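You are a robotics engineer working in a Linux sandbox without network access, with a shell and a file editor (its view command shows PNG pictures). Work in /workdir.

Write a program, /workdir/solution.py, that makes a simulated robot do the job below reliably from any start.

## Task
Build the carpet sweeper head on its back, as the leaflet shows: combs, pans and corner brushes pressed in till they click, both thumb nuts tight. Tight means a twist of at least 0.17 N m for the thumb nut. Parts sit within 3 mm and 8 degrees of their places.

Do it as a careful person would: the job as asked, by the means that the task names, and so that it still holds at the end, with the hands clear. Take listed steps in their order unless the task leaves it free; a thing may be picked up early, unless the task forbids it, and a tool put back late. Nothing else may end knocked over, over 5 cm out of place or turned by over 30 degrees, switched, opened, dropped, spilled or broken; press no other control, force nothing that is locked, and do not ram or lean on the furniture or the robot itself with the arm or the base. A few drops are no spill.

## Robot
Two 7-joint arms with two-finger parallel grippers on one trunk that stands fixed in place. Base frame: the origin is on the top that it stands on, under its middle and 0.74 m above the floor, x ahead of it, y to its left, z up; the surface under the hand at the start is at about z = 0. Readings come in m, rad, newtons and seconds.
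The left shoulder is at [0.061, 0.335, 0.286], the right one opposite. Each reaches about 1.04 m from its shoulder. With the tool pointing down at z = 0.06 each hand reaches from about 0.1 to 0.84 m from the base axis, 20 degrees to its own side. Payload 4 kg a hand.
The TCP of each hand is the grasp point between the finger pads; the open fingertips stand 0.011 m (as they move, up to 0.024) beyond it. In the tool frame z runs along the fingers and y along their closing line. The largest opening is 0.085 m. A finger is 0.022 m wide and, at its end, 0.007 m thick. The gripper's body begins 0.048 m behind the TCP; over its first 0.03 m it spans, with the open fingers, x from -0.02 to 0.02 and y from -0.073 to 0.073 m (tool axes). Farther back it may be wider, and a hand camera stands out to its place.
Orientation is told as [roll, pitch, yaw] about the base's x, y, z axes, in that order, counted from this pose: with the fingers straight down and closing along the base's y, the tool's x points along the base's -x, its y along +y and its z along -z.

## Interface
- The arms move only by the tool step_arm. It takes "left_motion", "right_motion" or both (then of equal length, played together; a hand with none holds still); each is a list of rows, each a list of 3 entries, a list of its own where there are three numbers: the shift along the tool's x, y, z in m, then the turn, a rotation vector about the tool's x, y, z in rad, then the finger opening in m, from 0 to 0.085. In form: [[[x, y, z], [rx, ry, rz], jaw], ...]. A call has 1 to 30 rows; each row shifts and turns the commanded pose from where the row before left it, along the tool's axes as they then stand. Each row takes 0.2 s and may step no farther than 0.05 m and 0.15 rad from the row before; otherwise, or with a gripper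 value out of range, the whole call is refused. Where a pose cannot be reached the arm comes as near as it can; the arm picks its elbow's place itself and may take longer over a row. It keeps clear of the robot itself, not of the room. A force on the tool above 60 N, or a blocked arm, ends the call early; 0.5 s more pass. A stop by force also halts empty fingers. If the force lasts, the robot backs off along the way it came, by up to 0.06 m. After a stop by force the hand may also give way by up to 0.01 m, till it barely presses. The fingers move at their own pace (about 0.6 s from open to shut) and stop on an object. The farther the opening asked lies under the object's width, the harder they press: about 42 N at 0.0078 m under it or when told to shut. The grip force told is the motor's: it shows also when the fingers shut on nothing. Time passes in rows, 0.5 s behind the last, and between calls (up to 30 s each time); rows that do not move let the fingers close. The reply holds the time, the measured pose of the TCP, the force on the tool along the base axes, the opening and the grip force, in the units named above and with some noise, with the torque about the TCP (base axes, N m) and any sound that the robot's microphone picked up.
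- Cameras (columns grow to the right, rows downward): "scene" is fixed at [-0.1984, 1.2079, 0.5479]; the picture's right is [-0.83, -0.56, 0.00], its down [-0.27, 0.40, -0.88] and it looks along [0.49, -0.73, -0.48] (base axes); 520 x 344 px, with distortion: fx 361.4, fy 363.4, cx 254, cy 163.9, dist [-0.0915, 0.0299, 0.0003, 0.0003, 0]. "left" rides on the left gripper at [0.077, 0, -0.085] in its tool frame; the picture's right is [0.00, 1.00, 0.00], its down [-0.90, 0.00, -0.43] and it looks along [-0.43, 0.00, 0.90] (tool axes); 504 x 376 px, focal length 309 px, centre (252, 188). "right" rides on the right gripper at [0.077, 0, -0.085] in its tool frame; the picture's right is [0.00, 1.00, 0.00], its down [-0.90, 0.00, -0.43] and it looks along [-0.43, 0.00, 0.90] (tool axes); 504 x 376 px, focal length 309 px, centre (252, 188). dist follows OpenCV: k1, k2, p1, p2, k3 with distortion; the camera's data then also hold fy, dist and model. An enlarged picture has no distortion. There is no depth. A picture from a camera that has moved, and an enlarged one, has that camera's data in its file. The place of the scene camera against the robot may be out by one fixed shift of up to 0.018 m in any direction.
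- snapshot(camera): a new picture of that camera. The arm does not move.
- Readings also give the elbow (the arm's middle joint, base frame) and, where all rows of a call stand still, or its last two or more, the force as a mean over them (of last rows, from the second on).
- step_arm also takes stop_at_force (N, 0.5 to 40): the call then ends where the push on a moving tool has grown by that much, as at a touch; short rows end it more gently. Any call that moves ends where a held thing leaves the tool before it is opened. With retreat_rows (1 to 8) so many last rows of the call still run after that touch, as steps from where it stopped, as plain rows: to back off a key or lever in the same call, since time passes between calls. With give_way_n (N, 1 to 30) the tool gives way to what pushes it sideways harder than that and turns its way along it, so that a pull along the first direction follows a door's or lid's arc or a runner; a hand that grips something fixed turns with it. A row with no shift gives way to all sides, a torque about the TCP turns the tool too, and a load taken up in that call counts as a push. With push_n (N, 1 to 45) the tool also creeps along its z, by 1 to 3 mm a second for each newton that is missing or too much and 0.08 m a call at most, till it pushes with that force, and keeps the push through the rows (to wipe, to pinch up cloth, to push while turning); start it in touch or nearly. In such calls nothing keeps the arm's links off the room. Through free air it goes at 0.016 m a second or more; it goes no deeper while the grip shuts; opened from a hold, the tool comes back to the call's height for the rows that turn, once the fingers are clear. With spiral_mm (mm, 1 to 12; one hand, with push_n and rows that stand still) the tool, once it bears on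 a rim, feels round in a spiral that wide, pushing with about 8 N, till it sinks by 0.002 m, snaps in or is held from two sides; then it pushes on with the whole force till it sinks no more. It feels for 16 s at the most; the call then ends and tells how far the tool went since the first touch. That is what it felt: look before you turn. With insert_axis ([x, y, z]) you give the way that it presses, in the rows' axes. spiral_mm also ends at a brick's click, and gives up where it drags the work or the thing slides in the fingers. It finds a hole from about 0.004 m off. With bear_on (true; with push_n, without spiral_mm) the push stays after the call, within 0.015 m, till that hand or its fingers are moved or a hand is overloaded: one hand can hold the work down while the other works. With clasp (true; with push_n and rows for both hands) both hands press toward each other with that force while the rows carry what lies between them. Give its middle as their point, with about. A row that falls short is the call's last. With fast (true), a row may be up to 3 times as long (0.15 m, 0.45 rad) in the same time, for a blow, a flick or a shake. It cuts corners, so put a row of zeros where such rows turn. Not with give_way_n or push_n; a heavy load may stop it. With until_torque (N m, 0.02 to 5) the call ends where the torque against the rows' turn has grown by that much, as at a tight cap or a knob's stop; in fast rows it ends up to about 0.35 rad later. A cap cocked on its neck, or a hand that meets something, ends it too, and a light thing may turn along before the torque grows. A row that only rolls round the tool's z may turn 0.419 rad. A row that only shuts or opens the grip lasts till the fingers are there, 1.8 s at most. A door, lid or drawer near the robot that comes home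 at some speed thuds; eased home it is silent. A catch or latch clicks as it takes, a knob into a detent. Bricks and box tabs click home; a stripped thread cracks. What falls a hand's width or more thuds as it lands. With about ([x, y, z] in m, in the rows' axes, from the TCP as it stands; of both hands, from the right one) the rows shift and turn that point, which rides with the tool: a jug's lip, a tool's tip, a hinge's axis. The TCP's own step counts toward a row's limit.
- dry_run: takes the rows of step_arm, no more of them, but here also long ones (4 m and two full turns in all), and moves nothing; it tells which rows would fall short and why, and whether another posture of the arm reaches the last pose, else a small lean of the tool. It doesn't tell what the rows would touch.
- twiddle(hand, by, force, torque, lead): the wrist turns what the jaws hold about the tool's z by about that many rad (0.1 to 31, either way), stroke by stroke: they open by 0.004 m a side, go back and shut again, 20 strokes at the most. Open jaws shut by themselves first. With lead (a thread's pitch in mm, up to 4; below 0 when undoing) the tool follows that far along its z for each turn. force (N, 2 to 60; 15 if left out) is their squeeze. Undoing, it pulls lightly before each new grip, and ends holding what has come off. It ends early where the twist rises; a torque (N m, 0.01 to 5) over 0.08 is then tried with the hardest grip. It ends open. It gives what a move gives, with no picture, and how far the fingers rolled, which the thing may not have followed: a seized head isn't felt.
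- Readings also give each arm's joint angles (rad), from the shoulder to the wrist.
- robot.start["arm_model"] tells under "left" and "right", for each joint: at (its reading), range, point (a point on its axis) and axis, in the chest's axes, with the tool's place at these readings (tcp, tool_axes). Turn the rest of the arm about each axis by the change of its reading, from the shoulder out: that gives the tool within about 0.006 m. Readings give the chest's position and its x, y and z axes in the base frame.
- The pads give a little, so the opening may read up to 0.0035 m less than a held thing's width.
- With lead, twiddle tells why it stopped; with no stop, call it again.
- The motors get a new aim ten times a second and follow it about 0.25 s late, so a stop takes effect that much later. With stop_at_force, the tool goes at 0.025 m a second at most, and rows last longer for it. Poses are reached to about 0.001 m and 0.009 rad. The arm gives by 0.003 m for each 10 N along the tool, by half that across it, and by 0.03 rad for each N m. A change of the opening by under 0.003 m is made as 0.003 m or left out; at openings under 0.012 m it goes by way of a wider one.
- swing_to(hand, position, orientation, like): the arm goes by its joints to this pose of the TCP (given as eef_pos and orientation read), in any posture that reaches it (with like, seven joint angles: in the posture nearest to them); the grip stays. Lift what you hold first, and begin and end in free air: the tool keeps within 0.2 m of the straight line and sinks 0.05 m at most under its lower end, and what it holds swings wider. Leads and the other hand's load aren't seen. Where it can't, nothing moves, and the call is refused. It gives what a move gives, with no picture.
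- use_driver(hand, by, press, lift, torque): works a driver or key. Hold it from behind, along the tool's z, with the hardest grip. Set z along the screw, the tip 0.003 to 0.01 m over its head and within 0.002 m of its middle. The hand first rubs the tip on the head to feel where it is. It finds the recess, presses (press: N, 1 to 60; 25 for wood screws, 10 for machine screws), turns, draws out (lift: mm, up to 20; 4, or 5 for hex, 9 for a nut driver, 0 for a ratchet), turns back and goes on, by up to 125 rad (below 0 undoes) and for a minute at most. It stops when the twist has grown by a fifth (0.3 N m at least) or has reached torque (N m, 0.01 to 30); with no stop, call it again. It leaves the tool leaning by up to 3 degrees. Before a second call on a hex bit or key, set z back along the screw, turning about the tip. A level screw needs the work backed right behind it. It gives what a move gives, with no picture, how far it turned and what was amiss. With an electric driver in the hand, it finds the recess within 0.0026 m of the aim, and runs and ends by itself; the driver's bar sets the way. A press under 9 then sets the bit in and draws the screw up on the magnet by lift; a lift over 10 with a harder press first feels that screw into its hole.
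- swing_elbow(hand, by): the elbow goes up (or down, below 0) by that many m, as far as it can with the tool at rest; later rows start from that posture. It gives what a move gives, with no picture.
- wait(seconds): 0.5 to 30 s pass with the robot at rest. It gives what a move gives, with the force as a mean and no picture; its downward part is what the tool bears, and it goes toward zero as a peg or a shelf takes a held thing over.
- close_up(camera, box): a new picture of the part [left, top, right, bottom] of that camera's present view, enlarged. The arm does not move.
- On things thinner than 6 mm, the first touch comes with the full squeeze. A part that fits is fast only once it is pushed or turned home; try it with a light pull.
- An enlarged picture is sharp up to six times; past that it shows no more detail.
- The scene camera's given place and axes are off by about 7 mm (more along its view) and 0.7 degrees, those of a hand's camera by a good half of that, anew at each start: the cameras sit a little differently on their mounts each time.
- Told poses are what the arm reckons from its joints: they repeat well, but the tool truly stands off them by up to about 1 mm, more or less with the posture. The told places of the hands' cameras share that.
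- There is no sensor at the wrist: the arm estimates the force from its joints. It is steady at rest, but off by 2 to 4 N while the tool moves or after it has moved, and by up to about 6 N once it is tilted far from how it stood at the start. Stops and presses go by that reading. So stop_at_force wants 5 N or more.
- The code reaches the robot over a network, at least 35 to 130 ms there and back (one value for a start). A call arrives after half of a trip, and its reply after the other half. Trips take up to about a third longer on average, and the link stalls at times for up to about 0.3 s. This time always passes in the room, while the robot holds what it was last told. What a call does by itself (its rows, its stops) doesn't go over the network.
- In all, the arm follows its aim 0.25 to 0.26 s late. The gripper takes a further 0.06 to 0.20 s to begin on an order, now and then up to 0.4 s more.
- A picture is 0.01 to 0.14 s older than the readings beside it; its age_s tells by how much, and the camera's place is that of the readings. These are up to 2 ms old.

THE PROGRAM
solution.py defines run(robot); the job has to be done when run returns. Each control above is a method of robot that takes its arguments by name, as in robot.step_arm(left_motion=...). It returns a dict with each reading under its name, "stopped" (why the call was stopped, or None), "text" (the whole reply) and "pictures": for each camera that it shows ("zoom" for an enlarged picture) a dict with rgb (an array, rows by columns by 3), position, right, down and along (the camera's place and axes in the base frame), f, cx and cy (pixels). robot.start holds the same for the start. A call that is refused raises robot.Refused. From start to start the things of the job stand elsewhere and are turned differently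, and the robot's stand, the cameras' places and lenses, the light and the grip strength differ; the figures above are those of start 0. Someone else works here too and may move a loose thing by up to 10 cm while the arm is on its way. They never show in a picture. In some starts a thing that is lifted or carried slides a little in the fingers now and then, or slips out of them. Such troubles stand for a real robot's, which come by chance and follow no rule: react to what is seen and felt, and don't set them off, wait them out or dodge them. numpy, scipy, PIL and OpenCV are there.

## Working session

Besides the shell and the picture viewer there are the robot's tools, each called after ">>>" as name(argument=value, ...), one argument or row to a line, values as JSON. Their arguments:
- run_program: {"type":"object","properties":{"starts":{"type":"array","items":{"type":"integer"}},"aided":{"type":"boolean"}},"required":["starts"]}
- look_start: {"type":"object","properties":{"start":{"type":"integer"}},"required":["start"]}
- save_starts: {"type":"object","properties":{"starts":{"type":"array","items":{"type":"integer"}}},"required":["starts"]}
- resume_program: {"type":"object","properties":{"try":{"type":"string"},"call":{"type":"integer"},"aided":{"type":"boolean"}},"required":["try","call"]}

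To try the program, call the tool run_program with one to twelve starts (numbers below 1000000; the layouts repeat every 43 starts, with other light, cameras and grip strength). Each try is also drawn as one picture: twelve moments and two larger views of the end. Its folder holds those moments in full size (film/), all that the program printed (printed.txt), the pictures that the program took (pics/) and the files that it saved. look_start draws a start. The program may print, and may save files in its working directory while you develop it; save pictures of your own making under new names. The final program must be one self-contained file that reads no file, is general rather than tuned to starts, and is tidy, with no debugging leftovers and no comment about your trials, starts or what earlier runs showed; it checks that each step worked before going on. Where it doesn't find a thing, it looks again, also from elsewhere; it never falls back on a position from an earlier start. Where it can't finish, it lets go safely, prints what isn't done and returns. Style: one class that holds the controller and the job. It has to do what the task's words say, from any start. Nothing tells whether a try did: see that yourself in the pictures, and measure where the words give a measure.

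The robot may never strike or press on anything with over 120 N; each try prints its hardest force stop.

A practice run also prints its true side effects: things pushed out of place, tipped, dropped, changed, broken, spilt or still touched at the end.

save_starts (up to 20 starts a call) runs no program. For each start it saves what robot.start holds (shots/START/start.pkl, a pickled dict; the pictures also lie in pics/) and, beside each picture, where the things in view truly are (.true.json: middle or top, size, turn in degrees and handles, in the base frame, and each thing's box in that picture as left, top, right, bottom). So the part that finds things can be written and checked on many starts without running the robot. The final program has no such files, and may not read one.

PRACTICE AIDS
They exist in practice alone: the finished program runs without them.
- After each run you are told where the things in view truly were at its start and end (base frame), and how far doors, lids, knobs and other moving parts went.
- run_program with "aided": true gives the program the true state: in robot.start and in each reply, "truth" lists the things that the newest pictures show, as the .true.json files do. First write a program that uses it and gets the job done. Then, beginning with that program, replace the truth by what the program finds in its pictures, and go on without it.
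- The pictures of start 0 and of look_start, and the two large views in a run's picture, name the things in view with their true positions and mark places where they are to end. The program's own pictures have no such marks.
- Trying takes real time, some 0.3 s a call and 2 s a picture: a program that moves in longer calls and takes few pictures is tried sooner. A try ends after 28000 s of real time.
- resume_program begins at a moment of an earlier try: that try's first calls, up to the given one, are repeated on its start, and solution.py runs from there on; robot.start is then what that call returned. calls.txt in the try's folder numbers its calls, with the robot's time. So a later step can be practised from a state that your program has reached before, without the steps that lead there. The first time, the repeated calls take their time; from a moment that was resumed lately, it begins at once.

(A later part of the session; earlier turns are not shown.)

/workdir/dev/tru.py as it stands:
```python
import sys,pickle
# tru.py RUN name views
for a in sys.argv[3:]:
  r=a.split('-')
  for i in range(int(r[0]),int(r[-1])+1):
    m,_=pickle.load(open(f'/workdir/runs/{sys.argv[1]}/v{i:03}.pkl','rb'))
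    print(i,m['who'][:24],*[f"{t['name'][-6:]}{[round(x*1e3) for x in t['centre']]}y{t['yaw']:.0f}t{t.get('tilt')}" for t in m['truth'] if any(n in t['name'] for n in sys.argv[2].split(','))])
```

View /workdir/runs/047_start173/film.png

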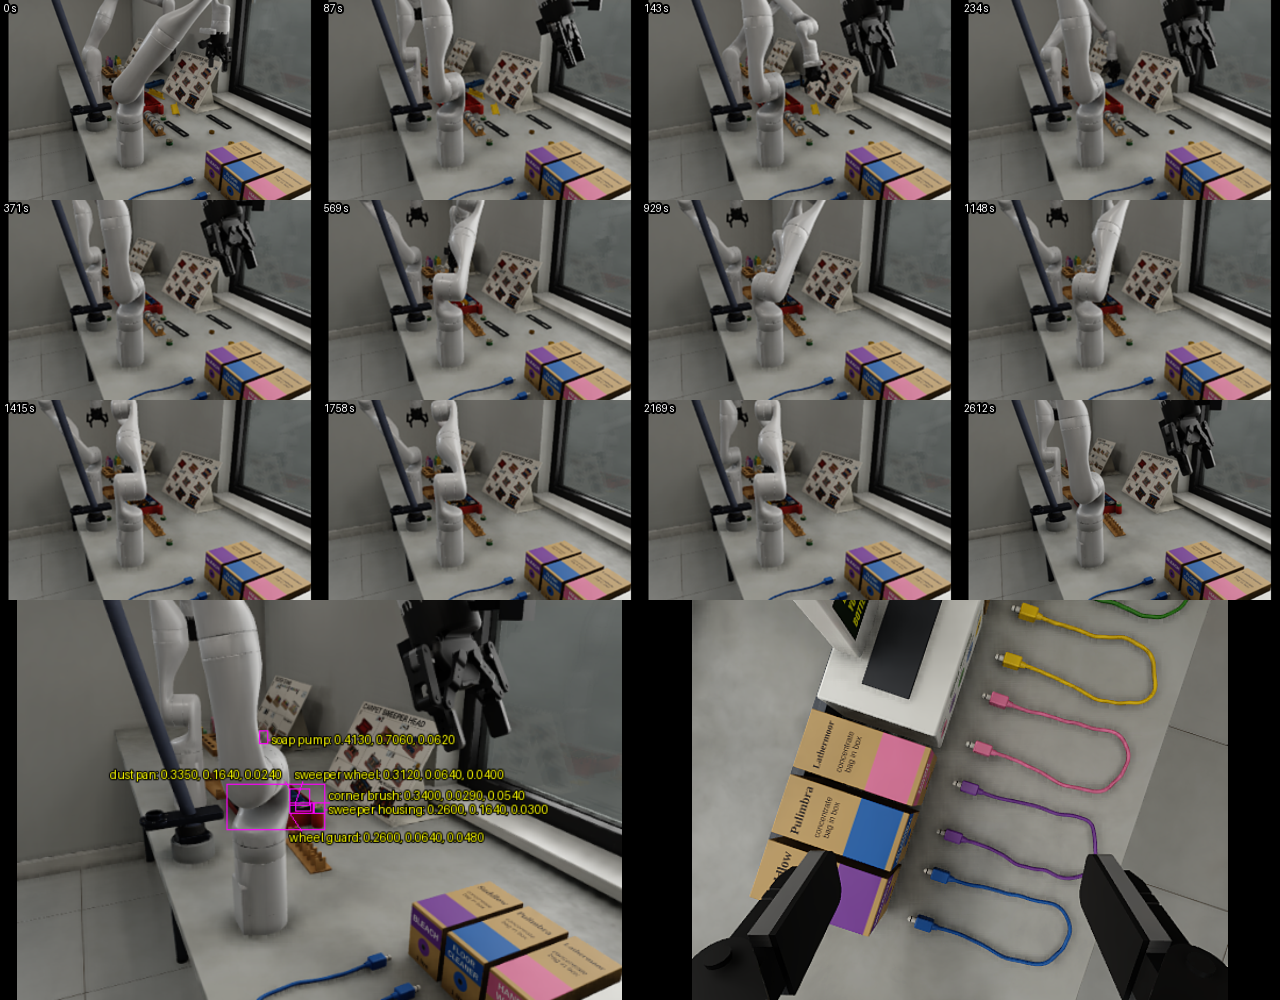

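```bash
cd /workdir && grep -n "view 7[5-9] \|view 80 " runs/047_start191/log.txt; awk '/view 78 /,/view 81 /' runs/047_start191/log.txt | cut -c1-200; python3 dev/tru.py 047_start191 guard,wheel,hous 78-81 | cut -c1-330
```

```text
669:c431 view 75 take/_lk
675:c434 view 76 take/_lk
684:c439 view 77 take/grip/_lk
689:c443 view 78 insert/take_aim/_lk
697:c445 view 79 insert/take_aim/_lk
712:c457 view 80 insert/confirm/_lk
c443 view 78 insert/take_aim/_lk
   fit ? q0.65 [0. 0. 0.] [-0.  0.  0.]
   fit ? q0.73 [ 0.  0. -0.] [-0.   0.1  0. ]
   fit housing mask q0.62 [-0.7 -0.9  0.1] [-0.1  0.  -0.5]
   fit housing q0.90 [0.9 2.  0.3] [-0.  -0.   0.4]
   fit housing mask q0.59 [-0.7 -0.8  0.1] [-0.1  0.  -0.5]
   fit housing q0.90 [0.9 2.  0.3] [-0.  -0.   0.4]
c444 t749 r insert/take_aim n7 [170.2 142.7  90.8] F [-0.2, 1.2, 0.6] o28.9 g57 
c445 view 79 insert/take_aim/_lk
   fit ? q0.71 [ 0.   0.1 -0.1] [-0.  -0.2 -0. ]
   fit housing q0.69 [0.2 0.3 0.3] [0.1 0.1 0.2]
   fit housing q0.68 [ 0.  -0.1  0.1] [0.  0.  0.1]
c447 t751 r _lw/lower/settle n2 [170.2 142.8  91. ] F [-0.1, 1.0, 0.6] o28.9 g57 
c448 t752 r _lw/lower/touch_down n3 [170.2 142.8  91. ] F [-0.16, 1.06, 0.54] o28.9 g57 
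c449 t756 r lower/touch_down/feel n14 [171.  143.4  69.9] F [-0.8, 0.7, 1.9] o28.9 g57 stopped in row 14 (right hand): the force on the tool changed by as much as was asked; the commanded pose now lie
c450 t758 r lower/touch_down/bear n4 [170.8 143.3  69.9] F [-0.88, 0.52, 1.58] o28.9 g56 
c451 t759 r lower/rub_in/bear n4 [170.8 143.4  69.9] F [-1.26, 0.78, 6.67] o28.9 g57 
c452 t764 r _lw/lower/rub_in n24 [170.8 143.3  69.9] F [-0.7, 1.4, 5.7] o28.9 g57 
c453 t766 r lower/rub_in/bear n4 [170.5 143.   69.8] F [-0.85, 1.33, 4.31] o28.9 g57 
#    lower guard True [0.2 0.2 0.8]
c454 t767 r let_go/release/set_jaw n2 [170.2 142.9  68.6] F [-1.24, 1.08, 2.56] o34.8 g0 
c455 t769 r let_go/release/back_off n5 [170.4 142.6 113.5] F [-1.4, 1.1, 0.8] o34.8 g0 
c456 t770 r insert/confirm/back_off n3 [170.9 142.3 173.6] F [-0.6, 0.8, 0.7] o84.8 g0 
c457 view 80 insert/confirm/_lk
   fit housing mask q0.86 [-0.6  0.3 -0.1] [ 0.   0.4 -0. ]
   fit housing q0.86 [ 0.2 -0.6  0.1] [-0.  -0.  -0.3]
   fit housing mask q0.85 [-0.6  0.3 -0.1] [ 0.   0.4 -0.1]
   fit housing q0.84 [ 0.2 -0.7  0.1] [-0.  -0.  -0.3]
   fit guard q0.89 [ 0.5 -0.2  1.3] [ 0.  -0.1  0.2]
c459 t780 r take/park/travel n30 [ 410.9 -560.6  409.4] F [-0.5, 1.2, 1.8] o84.8 g0 
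c460 t782 r take/park/travel n9 [ 184.9 -706.   423.1] F [0.2, 1.4, 2.3] o84.8 g0 
c462 t789 l take/travel n30 [263.3 -37.6 182.9] F [-0.8, -0.6, -0.2] o84.8 g0 
c463 t790 l take/travel n2 [263.8 -37.6 141.8] F [-0.2, 0.5, 1.2] o84.8 g0 
c464 view 81 take/_lk
78 insert/take_aim/_lk ousing[270, 141, 30]y179t0  guard[209, 180, 154]y-1t0  guard[370, 139, 48]y179t0  wheel[171, 194, 40]y-1t11  wheel[170, 90, 40]y-1t11  wheel[369, 87, 40]y179t11  wheel[371, 191, 40]y179t11
79 insert/take_aim/_lk ousing[270, 141, 30]y179t0  guard[170, 142, 70]y-1t0  guard[370, 139, 48]y179t0  wheel[171, 194, 40]y-1t11  wheel[170, 90, 40]y-1t11  wheel[369, 87, 40]y179t11  wheel[371, 191, 40]y179t11
80 insert/confirm/_lk ousing[270, 141, 30]y179t0  guard[170, 142, 48]y-1t2  guard[370, 139, 48]y179t0  wheel[171, 194, 40]y-1t11  wheel[170, 90, 40]y-1t11  wheel[369, 87, 40]y179t11  wheel[371, 191, 40]y179t11
81 take/_lk ousing[270, 141, 30]y179t0  guard[170, 142, 48]y-1t2  guard[370, 139, 48]y179t0  wheel[171, 194, 40]y-1t11  wheel[170, 90, 40]y-1t11  wheel[369, 87, 40]y179t11  wheel[371, 191, 40]y179t11
```

```bash
cd /workdir && awk '/view 126 /,/view 133 /' runs/047_start191/log.txt | cut -c1-220 | grep -v "set_jaw\|bear"; python3 dev/tru.py 047_start191 guard,nut 130-134 | cut -c1-230
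```

```text
c806 view 126 tighten/turn_back/_lk
   fit nut q0.87 [-0.2  0.2 -0.3] [-0.1 -0.2 -0. ]
c807 t1494 r tighten/turn_back/settle n2 [173.6 135.   80.7] F [-0.3, 1.8, 0.5] o32.0 g0 stops so far: 10
c810 t1502 r insert/tighten/stroke n27 [173.6 135.7  79.6] F [-0.3, 0.0, 1.7] o23.1 g57 stops so far: 11 | stopped in row 24 (right hand): the arm was blocked (arm near the robot's body); the commanded pose is now the me
c813 t1508 r insert/tighten/turn_back n16 [174.  135.4  94.1] F [-2.0, 2.1, 0.9] o32.0 g0 stops so far: 11
c814 view 127 tighten/turn_back/_lk
   fit nut q0.86 [ 0.   0.6 -0.1] [-0.1 -0.2  0. ]
c815 t1510 r tighten/turn_back/settle n2 [173.4 135.2  80.1] F [-1.5, 1.3, 1.9] o32.0 g0 stops so far: 11
c818 t1519 r insert/tighten/stroke n27 [173.1 136.8  79.2] F [-1.3, -0.9, 15.9] o24.8 g57 stops so far: 11
c821 t1526 r insert/tighten/turn_back n19 [173.3 135.2  92.3] F [-1.5, 1.3, 0.7] o31.6 g0 stops so far: 11
c822 view 128 tighten/turn_back/_lk
   fit nut q0.87 [-0.4  1.4 -0.4] [-0.  -0.1 -0. ]
c823 t1527 r tighten/turn_back/settle n2 [173.6 135.6  80.9] F [-0.8, 1.6, 1.4] o31.6 g0 stops so far: 11
c826 t1537 r insert/tighten/stroke n27 [173.7 136.7  79.8] F [-1.1, 0.4, 0.9] o23.1 g57 stops so far: 12 | stopped in row 26 (right hand): the arm was blocked (arm near the robot's body); the commanded pose is now the me
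c829 t1544 r insert/tighten/turn_back n17 [173.8 135.1  93.5] F [-1.1, 2.2, 1.1] o32.0 g0 stops so far: 12
c830 view 129 tighten/turn_back/_lk
   fit nut q0.82 [-0.1 -0.4 -0.3] [-0.  -0.2  0. ]
c831 t1545 r tighten/turn_back/settle n2 [172.9 135.3  80.4] F [-0.5, 1.8, 1.8] o32.0 g0 stops so far: 12
c834 t1549 r insert/tighten/stroke n27 [173.3 135.7  80.8] F [-0.8, -0.1, 2.5] o24.4 g56 stops so far: 12 | stopped in row 4 (right hand): the torque grew by the amount asked; the commanded pose is now the measured one
c837 t1554 r insert/tighten/turn_back n4 [173.4 135.6  93.3] F [-0.9, 1.9, 0.4] o32.0 g0 stops so far: 12
c838 view 130 tighten/turn_back/_lk
   fit nut q0.85 [-0.2 -0.   0. ] [-0.1 -0.1 -0. ]
c839 t1555 r tighten/turn_back/settle n2 [174.1 135.1  81. ] F [-0.8, 1.1, 0.9] o32.0 g0 stops so far: 12
c842 t1559 r insert/tighten/stroke n25 [173.8 135.2  80.9] F [-1.1, -0.4, 2.6] o23.1 g57 stops so far: 12 | stopped in row 3 (right hand): the torque grew by the amount asked; the commanded pose is now the measured one
c845 t1565 r insert/tighten/turn_back n3 [173.7 136.2  93.3] F [-1.7, 0.2, 0.3] o32.0 g0 stops so far: 12
c846 view 131 tighten/turn_back/_lk
   fit nut q0.82 [-0.4 -0.5  0. ] [-0.  -0.1  0. ]
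c847 t1566 r tighten/turn_back/settle n2 [173.7 135.1  81.1] F [-0.9, 1.3, 1.6] o32.0 g0 stops so far: 12
c850 t1570 r insert/tighten/stroke n25 [173.8 134.8  80.6] F [-0.5, -0.7, 3.9] o23.1 g57 stops so far: 12 | stopped in row 4 (right hand): the torque grew by the amount asked; the commanded pose is now the measured one
c853 t1576 r tighten/release/back_off n5 [174.4 134.  127. ] F [-1.0, 0.9, 1.1] o32.0 g0 stops so far: 12
c854 t1577 r tighten/confirm/back_off n3 [175.6 133.1 186.7] F [-0.7, 1.5, 1.4] o85.2 g0 stops so far: 12
c855 view 132 tighten/confirm/_lk
   fit housing mask q0.83 [-0.7  1.9  0.4] [0.  0.3 0.9]
   fit housing q0.84 [-0.1 -1.  -0.1] [ 0.  -0.1 -0.1]
   fit housing mask q0.85 [-0.6  1.9  0.4] [0.1 0.3 0.9]
   fit housing q0.83 [-0.2 -1.  -0.1] [ 0.  -0.1 -0.1]
   fit nut q0.93 [0.3 0.  0.6] [-0.  -0.3 -0. ]
c857 t1600 r take/park/travel n30 [ 368.8 -606.7  412.8] F [-0.6, 0.9, 1.8] o85.2 g0 stops so far: 12
c858 t1602 r take/park/travel n7 [ 187.6 -705.8  424.3] F [-1.4, 2.5, 2.4] o85.2 g0 stops so far: 12
c860 t1610 l take/travel n30 [450.3 -62.2 393.8] F [0.4, 1.3, -1.2] o85.2 g0 stops so far: 12
c861 t1614 l take/travel n12 [ 307.8 -211.5  141.9] F [-0.6, 0.3, 1.7] o85.2 g0 stops so far: 12
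c862 view 133 take/_lk
130 tighten/turn_back/_lk  guard[172, 136, 48]y0t0  guard[373, 136, 48]y180t0 mb nut[373, 137, 57]y150t0 mb nut[173, 137, 57]y-10t0
131 tighten/turn_back/_lk  guard[172, 135, 48]y0t0  guard[372, 136, 48]y180t0 mb nut[372, 137, 57]y150t0 mb nut[172, 136, 57]y-11t0
132 tighten/confirm/_lk  guard[171, 135, 48]y0t0  guard[372, 137, 48]y180t0 mb nut[372, 137, 57]y151t0 mb nut[172, 136, 57]y-11t0
133 take/_lk  guard[171, 135, 48]y0t0  guard[372, 137, 48]y180t0 mb nut[372, 137, 57]y151t0 mb nut[172, 136, 57]y-11t0
134 take/_lk  guard[171, 135, 48]y0t0  guard[372, 137, 48]y180t0 mb nut[372, 137, 57]y151t0 mb nut[172, 136, 57]y-11t0
```

```bash
cd /workdir && for d in runs/04[57]_*; do echo $d $(grep -c "was blocked" $d/log.txt) $(grep "was blocked" $d/log.txt | awk '{print $4}' | sort | uniq -c | tr '\n' ' '); done; grep "was blocked" runs/047_start191/log.txt | cut -c1-210 | head -14; grep -n "def screwing_arc" -A28 src/5_planning.py; grep -n "def strain" -B2 -A32 src/5_planning.py
```

```text
runs/045_start136 0
runs/045_start142 0
runs/047_start172 0
runs/047_start173 0
runs/047_start175 0
runs/047_start176 0
runs/047_start178 0
runs/047_start184 0
runs/047_start186 0
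runs/047_start187 0
runs/047_start189 0
runs/047_start190 0
runs/047_start191 12 12 insert/tighten/stroke
runs/047_start194 0
c674 t1230 r insert/tighten/stroke n27 [174.2 134.5  84.5] F [0.6, 1.3, 2.2] o23.1 g57 stops so far: 1 | stopped in row 11 (right hand): the arm was blocked (arm near the robot's body); the commanded pose is no
c682 t1242 r insert/tighten/stroke n27 [173.5 136.4  80.4] F [-0.5, 2.7, 2.0] o23.1 g57 stops so far: 2 | stopped in row 9 (right hand): the arm was blocked (arm near the robot's body); the commanded pose is no
c690 t1254 r insert/tighten/stroke n27 [173.9 135.7  80.8] F [-0.6, 1.9, 0.2] o23.1 g57 stops so far: 3 | stopped in row 13 (right hand): the arm was blocked (arm near the robot's body); the commanded pose is n
c706 t1284 r insert/tighten/stroke n27 [174.4 135.8  80.5] F [-1.1, 0.9, 2.3] o23.1 g57 stops so far: 4 | stopped in row 19 (right hand): the arm was blocked (arm near the robot's body); the commanded pose is n
c722 t1320 r insert/tighten/stroke n27 [175.2 136.1  79.8] F [-1.1, 2.3, 1.2] o23.1 g56 stops so far: 5 | stopped in row 25 (right hand): the arm was blocked (arm near the robot's body); the commanded pose is n
c754 t1389 r insert/tighten/stroke n27 [175.2 135.9  79.9] F [-0.4, 1.5, 1.7] o23.1 g57 stops so far: 6 | stopped in row 25 (right hand): the arm was blocked (arm near the robot's body); the commanded pose is n
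c762 t1404 r insert/tighten/stroke n27 [174.3 136.   80.3] F [-2.0, 1.3, 2.6] o24.8 g57 stops so far: 7 | stopped in row 18 (right hand): the arm was blocked (arm near the robot's body); the commanded pose is n
c770 t1417 r insert/tighten/stroke n27 [174.  136.   79.7] F [-1.8, 2.1, 1.5] o24.8 g56 stops so far: 8 | stopped in row 17 (right hand): the arm was blocked (arm near the robot's body); the commanded pose is n
c794 t1470 r insert/tighten/stroke n27 [174.6 135.4  79.6] F [-2.4, 1.2, 1.9] o23.1 g57 stops so far: 9 | stopped in row 27 (right hand): the arm was blocked (arm near the robot's body); the commanded pose is n
c802 t1486 r insert/tighten/stroke n27 [174.3 135.5  80. ] F [-1.3, 1.8, 2.3] o23.1 g57 stops so far: 10 | stopped in row 19 (right hand): the arm was blocked (arm near the robot's body); the commanded pose is 
c810 t1502 r insert/tighten/stroke n27 [173.6 135.7  79.6] F [-0.3, 0.0, 1.7] o23.1 g57 stops so far: 11 | stopped in row 24 (right hand): the arm was blocked (arm near the robot's body); the commanded pose is 
c826 t1537 r insert/tighten/stroke n27 [173.7 136.7  79.8] F [-1.1, 0.4, 0.9] o23.1 g57 stops so far: 12 | stopped in row 26 (right hand): the arm was blocked (arm near the robot's body); the commanded pose is 
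258:def screwing_arc(hand, place, grip, things):
259-    """The pose in which to set a nut on its stud, and how far the hand can turn it from there."""
260-    frames, costs = holds(hand, "nut", place, grip)
261-    costs += [crowding(frame @ grip.tool, grip.width, grip.slack, things, LEEWAY) for frame in frames]
262-    cost, first, steps = min((costs[first - np.arange(steps + 2)].max() - 0.3 * steps, first, steps)
263-                             for first in range(len(frames)) for steps in range(4, 10))
264-    return (frames[first], steps * PI / 12) if cost < np.inf and abs(grip.tool[2, 2]) > 0.995 else (None, 0)
265-
266-
267-def seating_cost(seats, housing, things):
268-    """How awkward the worst of these seats is to fill, with the housing at that pose."""
269-    return max(best_grip(seat.kind, [housing @ seat.place], things, ways=SEATING[seat.kind]).cost for seat in seats)
270-
271-
272-def taking_cost(part, housing, things):
273-    """How awkward a part is to take, wherever the housing is among these things."""
274-    return best_grip(part.kind, [part.frame], [thing for thing in things if thing is not part]).cost
275-
276-
277-def find_room(housing, home, cost_of, things, shunned):
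278-    """If a piece of work is awkward, a grip on the housing and the pose near home that mends it best; else None."""
279-    def cost_at(frame):
280-        move = frame @ inv(housing.frame)
281-        return cost_of(frame, [Record(kind=thing.kind, frame=move @ thing.frame)
282-                               if thing is housing or thing.base is housing else thing for thing in things + [housing]])
283-
284-    present = cost_at(housing.frame)
285-    if present < 6:
286-        return None
17-
18-
19:def strain(hand, tools):
20-    """How awkward each of these tool poses is for the arm with its elbow up; infinite out of reach."""
21-    x, y, z, position = np.moveaxis(tools[..., :3, :], -1, 0)
22-    wrist = position - WRIST * z - SHOULDER[hand]
23-    span, out = norm(wrist, axis=-1), norm(wrist[..., :2], axis=-1)
24-    pitch = np.arctan2(out, wrist[..., 2]) + np.arccos(
25-        np.clip((span ** 2 + FOREARM ** 2 - UPPER_ARM ** 2) / (2 * span * FOREARM), -1, 1))
26-    forearm = np.concatenate([wrist[..., :2] * (np.sin(pitch) / out)[..., None], np.cos(pitch)[..., None]], -1)
27-    bend = np.arccos(np.clip((forearm * z).sum(-1), -1, 1))
28-    twist = np.arctan2((forearm * y).sum(-1), (forearm * x).sum(-1))
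29-    neighbour = norm((wrist + SHOULDER[hand] - SHOULDER[OTHER[hand]])[..., :2], axis=-1)
30-    return (excess(span, 0.68, FARTHEST) + excess(span, 0.29, NEAREST) + excess(neighbour, 0.24, 0.175)
31-            + excess(bend, 1.7, 1.98) + excess(bend, 0.5, 0.25)
32-            + 2 * excess(np.abs(twist), 1.4, 2.85) + excess(np.abs(np.arctan2(wrist[..., 1], wrist[..., 0])), 1.9, 2.5)
33-            + 2 * excess(np.arccos(np.clip(-z[..., 2], -1, 1)), 0, 1.3))
34-
35-
36-def to_polar(hand, tool):
37-    """The wrist's radius, bearing and height about the shoulder, and the tool's lean and twist against that bearing."""
38-    wrist = apply(tool, (0, 0, -WRIST)) - SHOULDER[hand]
39-    bearing = np.arctan2(wrist[1], wrist[0])
40-    turned = spin(z=-bearing) @ tool @ DOWN
41-    quaternion = Rotation.from_matrix(turned[:3, :3]).as_quat()
42-    twist = wrap(2 * np.arctan2(quaternion[2], quaternion[3]))
43-    return np.array([norm(wrist[:2]), bearing, wrist[2], *turn_of(turned @ spin(z=-twist))[:2], twist])
44-
45-
46-def from_polar(hand, polar):
47-    radius, bearing, height, lean_x, lean_y, twist = polar
48-    return (pose(SHOULDER[hand], (0, 0, bearing)) @ pose((radius, 0, height), (lean_x, lean_y, 0)) @ spin(z=twist)
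49-            @ DOWN @ shift(z=WRIST))
50-
51-
```

```bash
cd /workdir && ls runs/047_start191 | grep -v "^v" ; ls runs/047_start191/film; sed -n '668,684p' runs/047_start191/calls.txt | cut -c1-260; awk '/view 108 /,/view 113 /' runs/047_start191/log.txt | cut -c1-330
```

```text
calls.txt
film
film.png
log.txt
printed.txt
solution.py
00_0s.png
01_83s.png
02_123s.png
03_203s.png
04_287s.png
05_453s.png
06_618s.png
07_903s.png
08_1065s.png
09_1309s.png
10_1530s.png
11_1852s.png
668 1204.0 s step_arm
669 1206.2 s step_arm
670 1207.7 s step_arm
671 1224.5 s step_arm
672 1226.0 s step_arm
673 1227.4 s step_arm
674 1230.1 s step_arm
675 1231.5 s step_arm
676 1232.8 s step_arm
677 1235.0 s step_arm
678 1235.2 s snapshot
679 1236.2 s step_arm
680 1237.7 s step_arm
681 1239.1 s step_arm
682 1241.5 s step_arm
683 1243.0 s step_arm
684 1244.2 s step_arm
c662 view 108 insert/take_aim/_lk
   fit ? q0.88 [ 0.4 -0.  -0.3] [ 0.  -0.8  0. ]
   fit housing mask q0.91 [-0.1 -0.   0.6] [-0.1  0.2 -0. ]
   fit housing q0.84 [-0.2 -0.8 -0.3] [ 0.  -0.1 -0. ]
   fit housing mask q0.91 [-0.1 -0.   0.6] [-0.1  0.2 -0. ]
   fit housing q0.84 [-0.2 -0.8 -0.2] [ 0.  -0.1 -0. ]
c663 t1200 r insert/take_aim n6 [173.9 138.   92. ] F [-0.9, 2.5, 1.0] o24.4 g56 
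c664 t1201 r insert/take_aim/settle n2 [173.5 139.7  92.1] F [-1.1, 2.2, 1.0] o24.4 g57 
c665 view 109 insert/take_aim/_lk
   fit ? q0.96 [ 0.3  0.  -0.2] [-0.  -0.3  0. ]
   fit housing q0.73 [0.5 0.4 0.4] [-0.   0.1  0. ]
   fit housing q0.73 [0.6 0.4 0.2] [-0.   0.1  0. ]
c667 t1203 r _lw/lower/settle n2 [174.9 139.5  91.9] F [-0.9, 2.3, 1.8] o24.4 g56 
c668 t1204 r _lw/lower/touch_down n3 [174.9 139.5  91.8] F [-1.03, 2.34, 1.76] o24.4 g57 
c669 t1206 r lower/touch_down/feel n10 [174.6 139.   85.1] F [-0.7, 2.4, 2.8] o23.1 g56 stopped in row 8 (right hand): the force on the tool changed by as much as was asked; the commanded pose now lies on the row's line, as far along as the tool got
c670 t1208 r lower/touch_down/bear n4 [174.6 139.   85.1] F [-1.0, 1.7, 4.74] o23.1 g57 
c671 t1224 r insert/_lw/lower n2 [175.8 136.   85.1] F [-1.34, 1.85, 5.63] o23.1 g56 the right tool went since the first touch: [0.0011, -0.003, -0.0003]
c672 t1226 r _lw/lower/bear n4 [174.7 134.8  84.8] F [1.77, 3.52, 2.88] o23.1 g57 
#    lower nut True [-0.1 -4.5  5.6]
c673 t1227 r tighten/stroke/bear n4 [174.7 134.8  84.8] F [1.85, -0.67, 14.89] o23.1 g56 
c674 t1230 r insert/tighten/stroke n27 [174.2 134.5  84.5] F [0.6, 1.3, 2.2] o23.1 g57 stops so far: 1 | stopped in row 11 (right hand): the arm was blocked (arm near the robot's body); the commanded pose is now the measured one
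c675 t1232 r tighten/stroke/bear n4 [174.2 134.5  84.5] F [0.22, 1.26, 1.5] o23.1 g57 stops so far: 1
c676 t1233 r tighten/turn_back/set_jaw n2 [174.2 134.5  84.5] F [0.43, 1.51, 1.26] o32.0 g0 stops so far: 1
c677 t1235 r insert/tighten/turn_back n8 [173.9 134.9  93.1] F [-1.1, 0.5, 0.6] o32.0 g0 stops so far: 1
c678 view 110 tighten/turn_back/_lk
   fit nut q0.92 [ 0.1 -0.4  0.6] [-0.  -0.1  0. ]
c679 t1236 r tighten/turn_back/settle n2 [173.  136.1  80.3] F [-1.2, 1.6, 1.3] o32.0 g0 stops so far: 1
c680 t1238 r turn_back/shut/set_jaw n2 [173.  136.   80.7] F [-1.1, 1.6, 1.55] o23.1 g57 stops so far: 1
c681 t1239 r tighten/stroke/bear n4 [173.1 136.   80.7] F [-2.22, -1.82, 13.15] o23.1 g57 stops so far: 1
c682 t1242 r insert/tighten/stroke n27 [173.5 136.4  80.4] F [-0.5, 2.7, 2.0] o23.1 g57 stops so far: 2 | stopped in row 9 (right hand): the arm was blocked (arm near the robot's body); the commanded pose is now the measured one
c683 t1243 r tighten/stroke/bear n4 [173.5 136.4  80.4] F [-0.78, 2.59, 1.56] o23.1 g57 stops so far: 2
c684 t1244 r tighten/turn_back/set_jaw n2 [173.5 136.4  80.4] F [-0.51, 2.77, 1.37] o32.0 g0 stops so far: 2
c685 t1246 r insert/tighten/turn_back n7 [173.7 135.8  92.9] F [-1.8, 1.6, -0.3] o32.0 g0 stops so far: 2
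c686 view 111 tighten/turn_back/_lk
   fit nut q0.92 [-0.1  0.3 -0.2] [-0.1 -0.1 -0. ]
c687 t1248 r tighten/turn_back/settle n2 [173.6 135.2  80.9] F [-1.7, 1.1, 0.9] o32.0 g0 stops so far: 2
c688 t1249 r turn_back/shut/set_jaw n2 [173.8 135.4  81.3] F [-1.03, 1.16, 1.47] o24.1 g57 stops so far: 2
c689 t1250 r tighten/stroke/bear n4 [173.6 135.5  81.1] F [-1.83, -3.52, 13.52] o23.1 g57 stops so far: 2
c690 t1254 r insert/tighten/stroke n27 [173.9 135.7  80.8] F [-0.6, 1.9, 0.2] o23.1 g57 stops so far: 3 | stopped in row 13 (right hand): the arm was blocked (arm near the robot's body); the commanded pose is now the measured one
c691 t1255 r tighten/stroke/bear n4 [173.9 135.7  80.8] F [-1.03, 1.38, -0.04] o23.1 g57 stops so far: 3
c692 t1256 r tighten/turn_back/set_jaw n2 [174.2 135.7  80. ] F [-0.94, 1.59, -0.06] o32.0 g0 stops so far: 3
c693 t1259 r insert/tighten/turn_back n9 [173.3 135.8  93.4] F [-0.9, 1.3, 0.8] o32.0 g0 stops so far: 3
c694 view 112 tighten/turn_back/_lk
   fit nut q0.92 [-0.  -0.2 -0.1] [-0.1 -0.2 -0. ]
c695 t1260 r tighten/turn_back/settle n2 [173.4 135.1  80.7] F [-1.7, 1.0, 0.8] o32.0 g0 stops so far: 3
c696 t1261 r turn_back/shut/set_jaw n2 [173.3 135.1  80.9] F [-1.78, 1.19, 1.11] o24.4 g57 stops so far: 3
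c697 t1263 r tighten/stroke/bear n4 [173.4 135.2  80.5] F [-2.87, -2.59, 12.38] o23.1 g56 stops so far: 3
c698 t1269 r insert/tighten/stroke n27 [175.2 135.2  79.5] F [-1.3, -1.7, 13.5] o23.1 g57 stops so far: 3
c699 t1270 r tighten/stroke/bear n4 [175.1 135.2  79.5] F [0.34, 1.53, 3.49] o23.1 g56 stops so far: 3
c700 t1272 r tighten/turn_back/set_jaw n2 [173.6 135.1  78.3] F [-1.06, 1.94, 1.71] o32.0 g0 stops so far: 3
c701 t1276 r insert/tighten/turn_back n18 [173.5 134.4  93.8] F [-0.6, 1.6, 1.7] o32.0 g0 stops so far: 3
c702 view 113 tighten/turn_back/_lk
```

View /workdir/runs/047_start191/film/09_1309s.png

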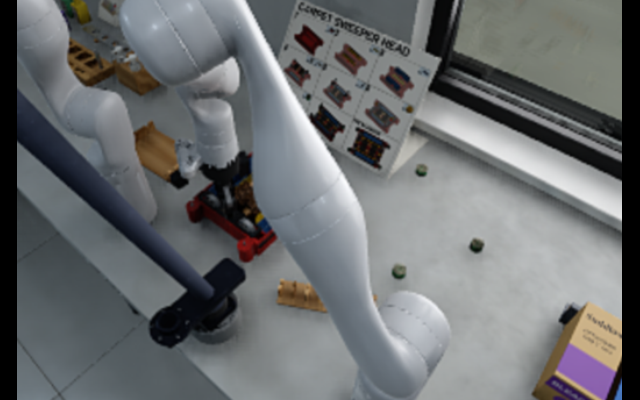

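```bash
cd /workdir && cat dev/resume.py; sed -n 1,18p src/5_planning.py; grep -n "WRIST_STOP\|^THREAD\|^TIGHT" src/*.py
```

```text
"""resume.py RUN VIEW [script.py] : build solution.py that restores the builder's state of that view and runs _exp(b) (or goes on with the job)."""
import sys,pickle,base64,subprocess,glob,cv2
sys.path.insert(0,'/workdir/dev'); from lib import rundir
d=rundir(sys.argv[1]); i=int(sys.argv[2]); L=lambda k:pickle.load(open(f'{d}/v{k:03}.pkl','rb'))[0]
m=L(i); st=m['state']; st['overview']=[]
for k in range(1,9):
    o=L(k); st['overview'].append((cv2.imencode('.jpg',cv2.imread(f'{d}/v{k:03}.png')[:,:,::-1],[1,90])[1].tobytes(),(o['args'][0],st['mount']['left' if k<5 else 'right'],o['args'][2]),o['f'],o['cx'],o['cy']))
open('/tmp/_res.py','w').write(f"import base64\n_S=_pk.loads(base64.b64decode({base64.b64encode(pickle.dumps(st))!r}))\n"+open('/workdir/dev/restore.py').read()+(open(sys.argv[3]).read() if len(sys.argv)>3 else ''))
subprocess.run(['python3','/workdir/dev/build.py','/tmp/_res.py']); print('try',d,'call',m['call'])
# ---------------------------------------------------------------- reach

SHOULDER = {hand: np.array([0.06, 0.33 * SIDE[hand], 0.286]) for hand in HANDS}
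UPPER_ARM, FOREARM, WRIST = 0.4208, 0.3143, 0.3095
NEAREST, FARTHEST = 0.249, 0.727
CARRY_HEIGHT = 0.082
BEARINGS = (1.25, 0.42, -0.42, -1.25)
DETOURS = sorted(product((0, 0.04, 0.1, 0.2, 0.3), (0, 0.05, 0.1, 0.17, 0.25, -0.06),
                         (0, 0.07, -0.07), (0, 0.07, -0.07)),
                 key=lambda detour: np.abs(detour) @ (2, 1, 1, 1))


def excess(value, easy, limit):
    """A cost that is 0 up to the easy value, climbs steeply near the limit and is infinite beyond it."""
    share = np.maximum((value - easy) / (limit - easy), 0)
    return np.where(share > 1, np.inf, share ** 2 + 2 * share ** 16)


src/5_planning.py:406:TIGHT, THREAD, WRIST_STOP = 0.33, 36, 2.75
src/6_builder.py:709:        angle = max(0.5, min(angle, WRIST_STOP - SIDE[hand] * self.state[f"{hand}_joint angles"][6]))
```

```bash
cd /workdir; cat src/1_geom.py src/2_models.py
```

```text
"""Build a carpet sweeper head with two arms, in the order of its leaflet.

Every thing is modelled by boxes and cylinders. It is found by its colour and measured by
fitting the model's edges to a hand camera's picture. A held part and its seat are measured
in the same picture, so that the errors of camera and arm drop out. Lengths are in metres,
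those of the models in millimetres; a pose is a 4 x 4 matrix.
"""
from contextlib import suppress
from functools import lru_cache, partial
from itertools import islice, product
from types import SimpleNamespace as Record

import cv2
import numpy as np
from numpy.linalg import inv, norm
from scipy.optimize import linear_sum_assignment
from scipy.spatial import cKDTree
from scipy.spatial.transform import Rotation

MM = 0.001
PI = np.pi
BOTH = (-1, 1)
HANDS = ("left", "right")
OTHER = {"left": "right", "right": "left"}
SIDE = {"left": 1, "right": -1}


# ---------------------------------------------------------------- poses

def pose(position=(0, 0, 0), turn=(0, 0, 0)):
    result = np.eye(4)
    result[:3, :3] = cv2.Rodrigues(np.array(turn, float))[0]
    result[:3, 3] = position
    return result


def shift(x=0.0, y=0.0, z=0.0):
    return pose((x, y, z))


def spin(x=0.0, y=0.0, z=0.0):
    return pose(turn=(x, y, z))


def apply(frame, points):
    return np.asarray(points) @ frame[:3, :3].T + frame[:3, 3]


def turn_of(frame):
    return Rotation.from_matrix(frame[:3, :3]).as_rotvec()


def wrap(angle):
    return (angle + PI) % (2 * PI) - PI


def gap(a, b):
    """Distance between two poses as seen from above."""
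    return norm(a[:2, 3] - b[:2, 3])


def upright(frame):
    """The pose at that place and heading that stands flat on the table."""
    return pose((*frame[:2, 3], 0), (0, 0, np.arctan2(frame[1, 0], frame[0, 0])))


def plumb(tool):
    """The tool's frame, turned about the closing line so that its z points as nearly down as it can."""
    return tool @ spin(y=np.arctan2(-tool[2, 0], -tool[2, 2]))


DOWN = spin(x=PI)
READING_ZERO = spin(y=PI)
NOMINAL_MOUNT = shift(0.0768, 0, -0.0846) @ spin(y=-0.445) @ spin(z=PI / 2)


# ---------------------------------------------------------------- solids

def box(x0, x1, y0, y1, z0, z1, round_about=-1):
    return [min(x0, x1), min(y0, y1), min(z0, z1), max(x0, x1), max(y0, y1), max(z0, z1), round_about]


def post(x, y, radius, z0, z1):
    return box(x - radius, x + radius, y - radius, y + radius, z0, z1, 2)


def axle(radius, x0, x1):
    return box(x0, x1, -radius, radius, -radius, radius, 0)


def solid(blocks):
    """The union of boxes and cylinders."""
    blocks = np.array(blocks, float)
    low, high, axis = blocks[:, :3] * MM, blocks[:, 3:6] * MM, blocks[:, 6].astype(int)
    return Record(middle=(low + high) / 2, half=(high - low) / 2, axis=axis, low=low.min(0), high=high.max(0),
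                  radial=(axis[:, None] >= 0) & (np.arange(3) != axis[:, None]),
                  radius=norm(np.maximum(-low.min(0), high.max(0))))


def distance(shape, points):
    """Signed distance from each point to the solid."""
    offset = np.abs(points[:, None] - shape.middle)
    beyond = offset - shape.half
    is_round = shape.axis >= 0
    if is_round.any():
        radial = shape.radial[is_round]
        rim = norm(offset[:, is_round] * radial, axis=2) - (shape.half[is_round] * radial).max(1)
        end = (beyond[:, is_round] * ~radial).sum(2)
        beyond[:, is_round] = np.stack([rim, end, np.full_like(rim, -1)], 2)
    return (norm(np.maximum(beyond, 0), axis=2) + np.minimum(beyond.max(2), 0)).min(1)


def passages(shape, points, ends, grow):
    """Where the line from each point (0) to its end (1) enters and leaves each block; NaN where it misses."""
    half = np.maximum(shape.half + grow, 0.1 * MM)
    start = (points[:, None] - shape.middle) / half
    way = (ends - points)[:, None] / half + 1e-9
    a = (way * way * shape.radial).sum(2) + 1e-12
    b = (start * way * shape.radial).sum(2)
    square = b * b - a * ((start * start * shape.radial).sum(2) - 1)
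    root = np.sqrt(np.maximum(square, 0))
    enter = np.maximum((-start / way - 1 / np.abs(way)).max(2), (-b - root) / a)
    leave = np.minimum((-start / way + 1 / np.abs(way)).min(2), (-b + root) / a)
    return np.where((square > 0) & (leave > enter), (enter, leave), np.nan)


def crosses(shape, points, eye, grow=-0.05 * MM, behind=False):
    """Whether the solid lies between each point and the eye (or, with behind, anywhere on that line)."""
    enter, leave = passages(shape, points, eye, grow)
    return (np.isfinite(enter) if behind else (leave > 0) & (enter < 1)).any(1)


def spaced(length, step):
    """Evenly spread values within -1..1, about a step apart on that length."""
    count = max(1, round(length / step))
    return (2 * np.arange(count) + 1) / count - 1


def modelled(blocks, step, holes=(), tinted=None, edgeless=()):
    """A solid with samples of its convex edges, and of the inside of its first (tinted) blocks."""
    shape, unit, rows = solid([*blocks, *edgeless]), np.eye(3), []
    shape.step, shape.edged = step * MM, len(blocks)
    for middle, half, axis in zip(shape.middle[:len(blocks)], shape.half, shape.axis):
        for k in range(3) if axis < 0 else [axis]:
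            along, a, b = unit[k], unit[(k + 1) % 3], unit[(k + 2) % 3]
            if axis < 0:
                rows += [(middle + half * (t * along + i * a + j * b), along, a, b)
                         for t in spaced(2 * half[k], shape.step) for i in BOTH for j in BOTH]
                continue
            for angle in PI * spaced(max(2 * PI * half @ a, 10 * shape.step), shape.step):
                out = np.cos(angle) * a + np.sin(angle) * b
                rows += [(middle + half * (out + i * along), np.cross(along, out), out, along) for i in BOTH]
    points, tangents, a, b = np.array(rows).transpose(1, 0, 2)
    filled = sum(distance(shape, points + 0.15 * MM * (i * a + j * b)) < 0 for i in BOTH for j in BOTH)
    shape.points, shape.tangents = points[filled == 1], tangents[filled == 1]
    for radius, z in holes:
        angle = PI * spaced(24, 1)
        out = np.c_[np.cos(angle), np.sin(angle), 0 * angle]
        shape.points = np.r_[shape.points, (radius * out + [0, 0, z]) * MM]
        shape.tangents = np.r_[shape.tangents, np.cross([0, 0, 1], out)]
    cloud = np.random.default_rng(0).uniform(shape.low, shape.high, (3000, 3))
    shape.filling = cloud[distance(solid([*blocks[:tinted], *edgeless]), cloud) < -0.6 * MM][:80]
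    return shape


def edges_seen(shape, eye):
    """Points and tangents of the edges and cylinder flanks that show from the eye."""
    points, tangents = [shape.points], [shape.tangents]
    for middle, half, axis, radial in zip(shape.middle[:shape.edged], shape.half, shape.axis, shape.radial):
        towards, radius = (eye - middle) * radial, (half * radial).max()
        if axis < 0 or norm(towards) < 1.2 * radius:
            continue
        along, cosine = np.eye(3)[axis], radius / norm(towards)
        line = middle + cosine ** 2 * towards + np.outer(spaced(2 * half[axis], shape.step), half * along)
        aside = cosine * np.sqrt(1 - cosine ** 2) * np.cross(along, towards)
        points += [line + aside, line - aside]
        tangents += [np.tile(along, (2 * len(line), 1))]
    points, tangents = np.vstack(points), np.vstack(tangents)
    shown = ~crosses(shape, points, eye)
    return points[shown], tangents[shown]


def skin(shape, step):
    """Points on the surface of a solid, for clearance checks."""
    found = []
    for middle, half, radial in zip(shape.middle, shape.half, shape.radial):
        grid = np.stack(np.meshgrid(*[np.linspace(-1, 1, 2 + int(2 * h / step)) for h in half]), -1).reshape(-1, 3)
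        grid = grid[np.abs(grid).max(1) == 1]
        grid /= np.where(radial, np.maximum(1, norm(grid * radial, axis=1))[:, None], 1)
        found.append(middle + half * grid)
    return np.vstack(found)


# ---------------------------------------------------------------- the kit

def housing_shape():
    blocks = [box(-118, 118, -98, 98, 0, 4)] + [post(s * 135, t * 80, 14.85, 0, 44) for s in BOTH for t in BOTH]
    for s in BOTH:
        blocks += [box(-118, 118, s * 94.85, s * 98, 0, 43.9), box(s * 114.8, s * 118, -98, 98, 0, 43.9),
                   box(-88, 88, s * 37.5, s * 39.5, 1, 8.8), box(-88, 88, s * 54.5, s * 56.5, 1, 8.8),
                   box(s * 86, s * 90.5, -96, 96, 1, 37), box(s * 109.85, s * 116, -96, 96, 1, 37),
                   post(s * 100.2, 0, 7, 1, 44), post(s * 100.2, 0, 3, 1, 59.5),
                   box(-114, 114, s * 97, s * 100.7, 17, 26.2),
                   box(s * 86, s * 90.5, -18.6, 18.6, 1, 44), box(s * 109.85, s * 116, -48.1, 48.1, 1, 44)]
        for t in BOTH:
            blocks += [box(s * 86, s * 90.5, t * 26.4, t * 48.1, 1, 44), box(s * 86, s * 90.5, t * 55.9, t * 96, 1, 44),
                       box(s * 109.85, s * 116, t * 55.9, t * 96, 1, 44), box(s * 116, s * 130, t * 69, t * 91, 0, 40),
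                       post(s * 135, t * 80, 2.3, 1, 53.3)]
    return modelled(blocks, 3, tinted=1)


def rack_shape():
    blocks = [box(-95, 95, -25, 25, 0, 4.5)]
    for x in RACK_SLOTS:
        for s in BOTH:
            blocks += [box(x + s * 10.1, x + s * 15.2, y0, y1, 1, top)
                       for y0, y1, top in ((-12, 12, 27), (-12, -4, 34), (4, 12, 34))]
    return modelled(blocks, 3, tinted=1)


def cradle_shape():
    blocks = [box(-92, 92, -54.6, 54.6, 0, 4.5)]
    for s in BOTH:
        blocks += [box(s * 86, s * 92, y0, y1, 1, top)
                   for y0, y1, top in ((-54.6, 54.6, 25), (-54.6, -40, 32), (-32, 32, 32), (40, 54.6, 32))]
    return modelled(blocks, 3)


RACK_SLOTS = (-78, -26, 26, 78)
SHAPES = {
    "housing": housing_shape(),
    "rack": rack_shape(),
    "cradle": cradle_shape(),
    "comb": modelled([box(-84.9, 84.9, -6.95, 6.95, 0.2, 3.8), box(-70, 70, -1.5, 1.5, 1, 37.7)], 2),
    "pan": modelled([box(-83.1, 83.1, -15.05, 15.05, 0, 1), box(-3, 3, -14.95, 14.95, 1, 39.95)]
                    + [box(-83.5, 83.5, s * 15.95, s * 18.5, 31.8, 32.4) for s in BOTH]
                    + [box(s * 83.55, s * 85.5, -16, 16, 31.8, 32.4) for s in BOTH], 2.5,
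                    edgeless=[block for s in BOTH for x, y, z in ((83.1, 15.05, 0.5), (84.3, 16.8, 16)) for block in (
                        box(-x, x, s * (y - 2), s * y, z, z + 16), box(s * (x - 2), s * x, -y, y, z, z + 16))]),
    "wheel": modelled([axle(23.2, -4.5, 4.5), axle(21.7, -6, 6), axle(16.5, -6.25, 6.25), axle(4.5, -9, 9),
                       axle(3, -13.2, 13.2)], 1.5, tinted=2),
    "roller": modelled([axle(20.5, -64.5, -16.4), axle(20.5, 16.4, 64.5), axle(8.6, -78.2, 78.2),
                        axle(4.9, -85.1, 85.1), axle(3, -89.2, 89.2)], 2, tinted=2),
    "guard": modelled([box(-14.45, 14.45, -27.4, 27.4, 0.2, 7.8)]
                      + [box(s * 9.75, s * 14.45, -82.85, 82.85, 0.2, 7.8) for s in BOTH]
                      + [box(-14.45, 14.45, s * 76.7, s * 82.85, 0.2, 7.8) for s in BOTH], 2,
                      holes=((3.55, 7.9), (3.55, 0.1))),
    "nut": modelled([post(0, 0, 12.4, 0, 10.5)], 1, holes=((3.2, 10.5), (3.2, 0))),
    "brush": modelled([post(0, 0, 13.9, 0.3, 9.8)], 1, edgeless=[post(0, 0, 12.5, 1, 19)]),
}
BULKS = dict(SHAPES, brush=modelled([post(0, 0, 13.9, 0, 19)], 1),
             leaflet=solid([box(-93 + 8.7 * k, 97, -210, 210, 0, 13.3 * (k + 1)) for k in range(20)]),
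             wall=solid([box(115, 400, -1500, 1500, 0, 1000)]),
             fence=solid([box(-1000, 1000, 0, 1000, 0, 330)]),
             robot=solid([post(0, 0, 50, 0, 55), post(0, 0, 25, 0, 120), box(-100, 78, -28, 28, 105, 135),
                          post(-60, 0, 42, 105, 145), box(-60, 15, -18, 18, 120, 300),
                          box(-260, -30, -18, 18, 250, 900), post(60, 330, 47, 0, 340), post(60, -330, 47, 0, 340)]))
SKINS = {kind: skin(BULKS[kind], 0.005) for kind in SHAPES}


def fingertip(opening):
    """How far the fingertips stand beyond the TCP; they move on an arc."""
    return np.sqrt(0.0575 ** 2 - (opening / 2 - 0.0057) ** 2) - 0.0332


@lru_cache(maxsize=None)
def gripper(opening_mm):
    """The hand at that opening: what hides things from its camera, and its surface in three degrees of detail."""
    y, tip = opening_mm / 2, fingertip(opening_mm * MM) / MM
    fingers, links = [], []
    for s in BOTH:
        fingers += [box(-11, 11, s * y, s * (y + 7.5), tip - 37.5, tip),
                    box(-7, 7, s * (y + 7), s * (y + 12), tip - 37.5, tip - 6)]
        links += [box(-14, 14, s * y, s * (y + 18), tip - 52, tip - 36),
                  box(-20, 20, s * y, s * (y + 32), tip - 62, tip - 43),
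                  box(-20, 20, 0, s * (y / 2 + 52), -100, tip - 60)]
    body = [post(0, 0, 47, -330, -85), box(35, 104, -16, 16, -118, -76), box(-62, -35, -18, 18, -110, -66),
            box(30, 88, -46, 46, -165, -125)]
    return Record(shape=solid(fingers + links), fingers=skin(solid(fingers), 0.005),
                  links=skin(solid(links), 0.014), body=skin(solid(body), 0.03))


OPEN_PADS = modelled([block for s in BOTH for block in (
    box(-10.95, 11, s * 42.85, s * 49.55, -26.8, 7.8), box(0, 11.2, s * 44.27, s * 49.55, -25.8, 6.8),
    box(-8.5, 8.5, s * 42.85, s * 49.55, 0, 10.8))], 1.2)
```

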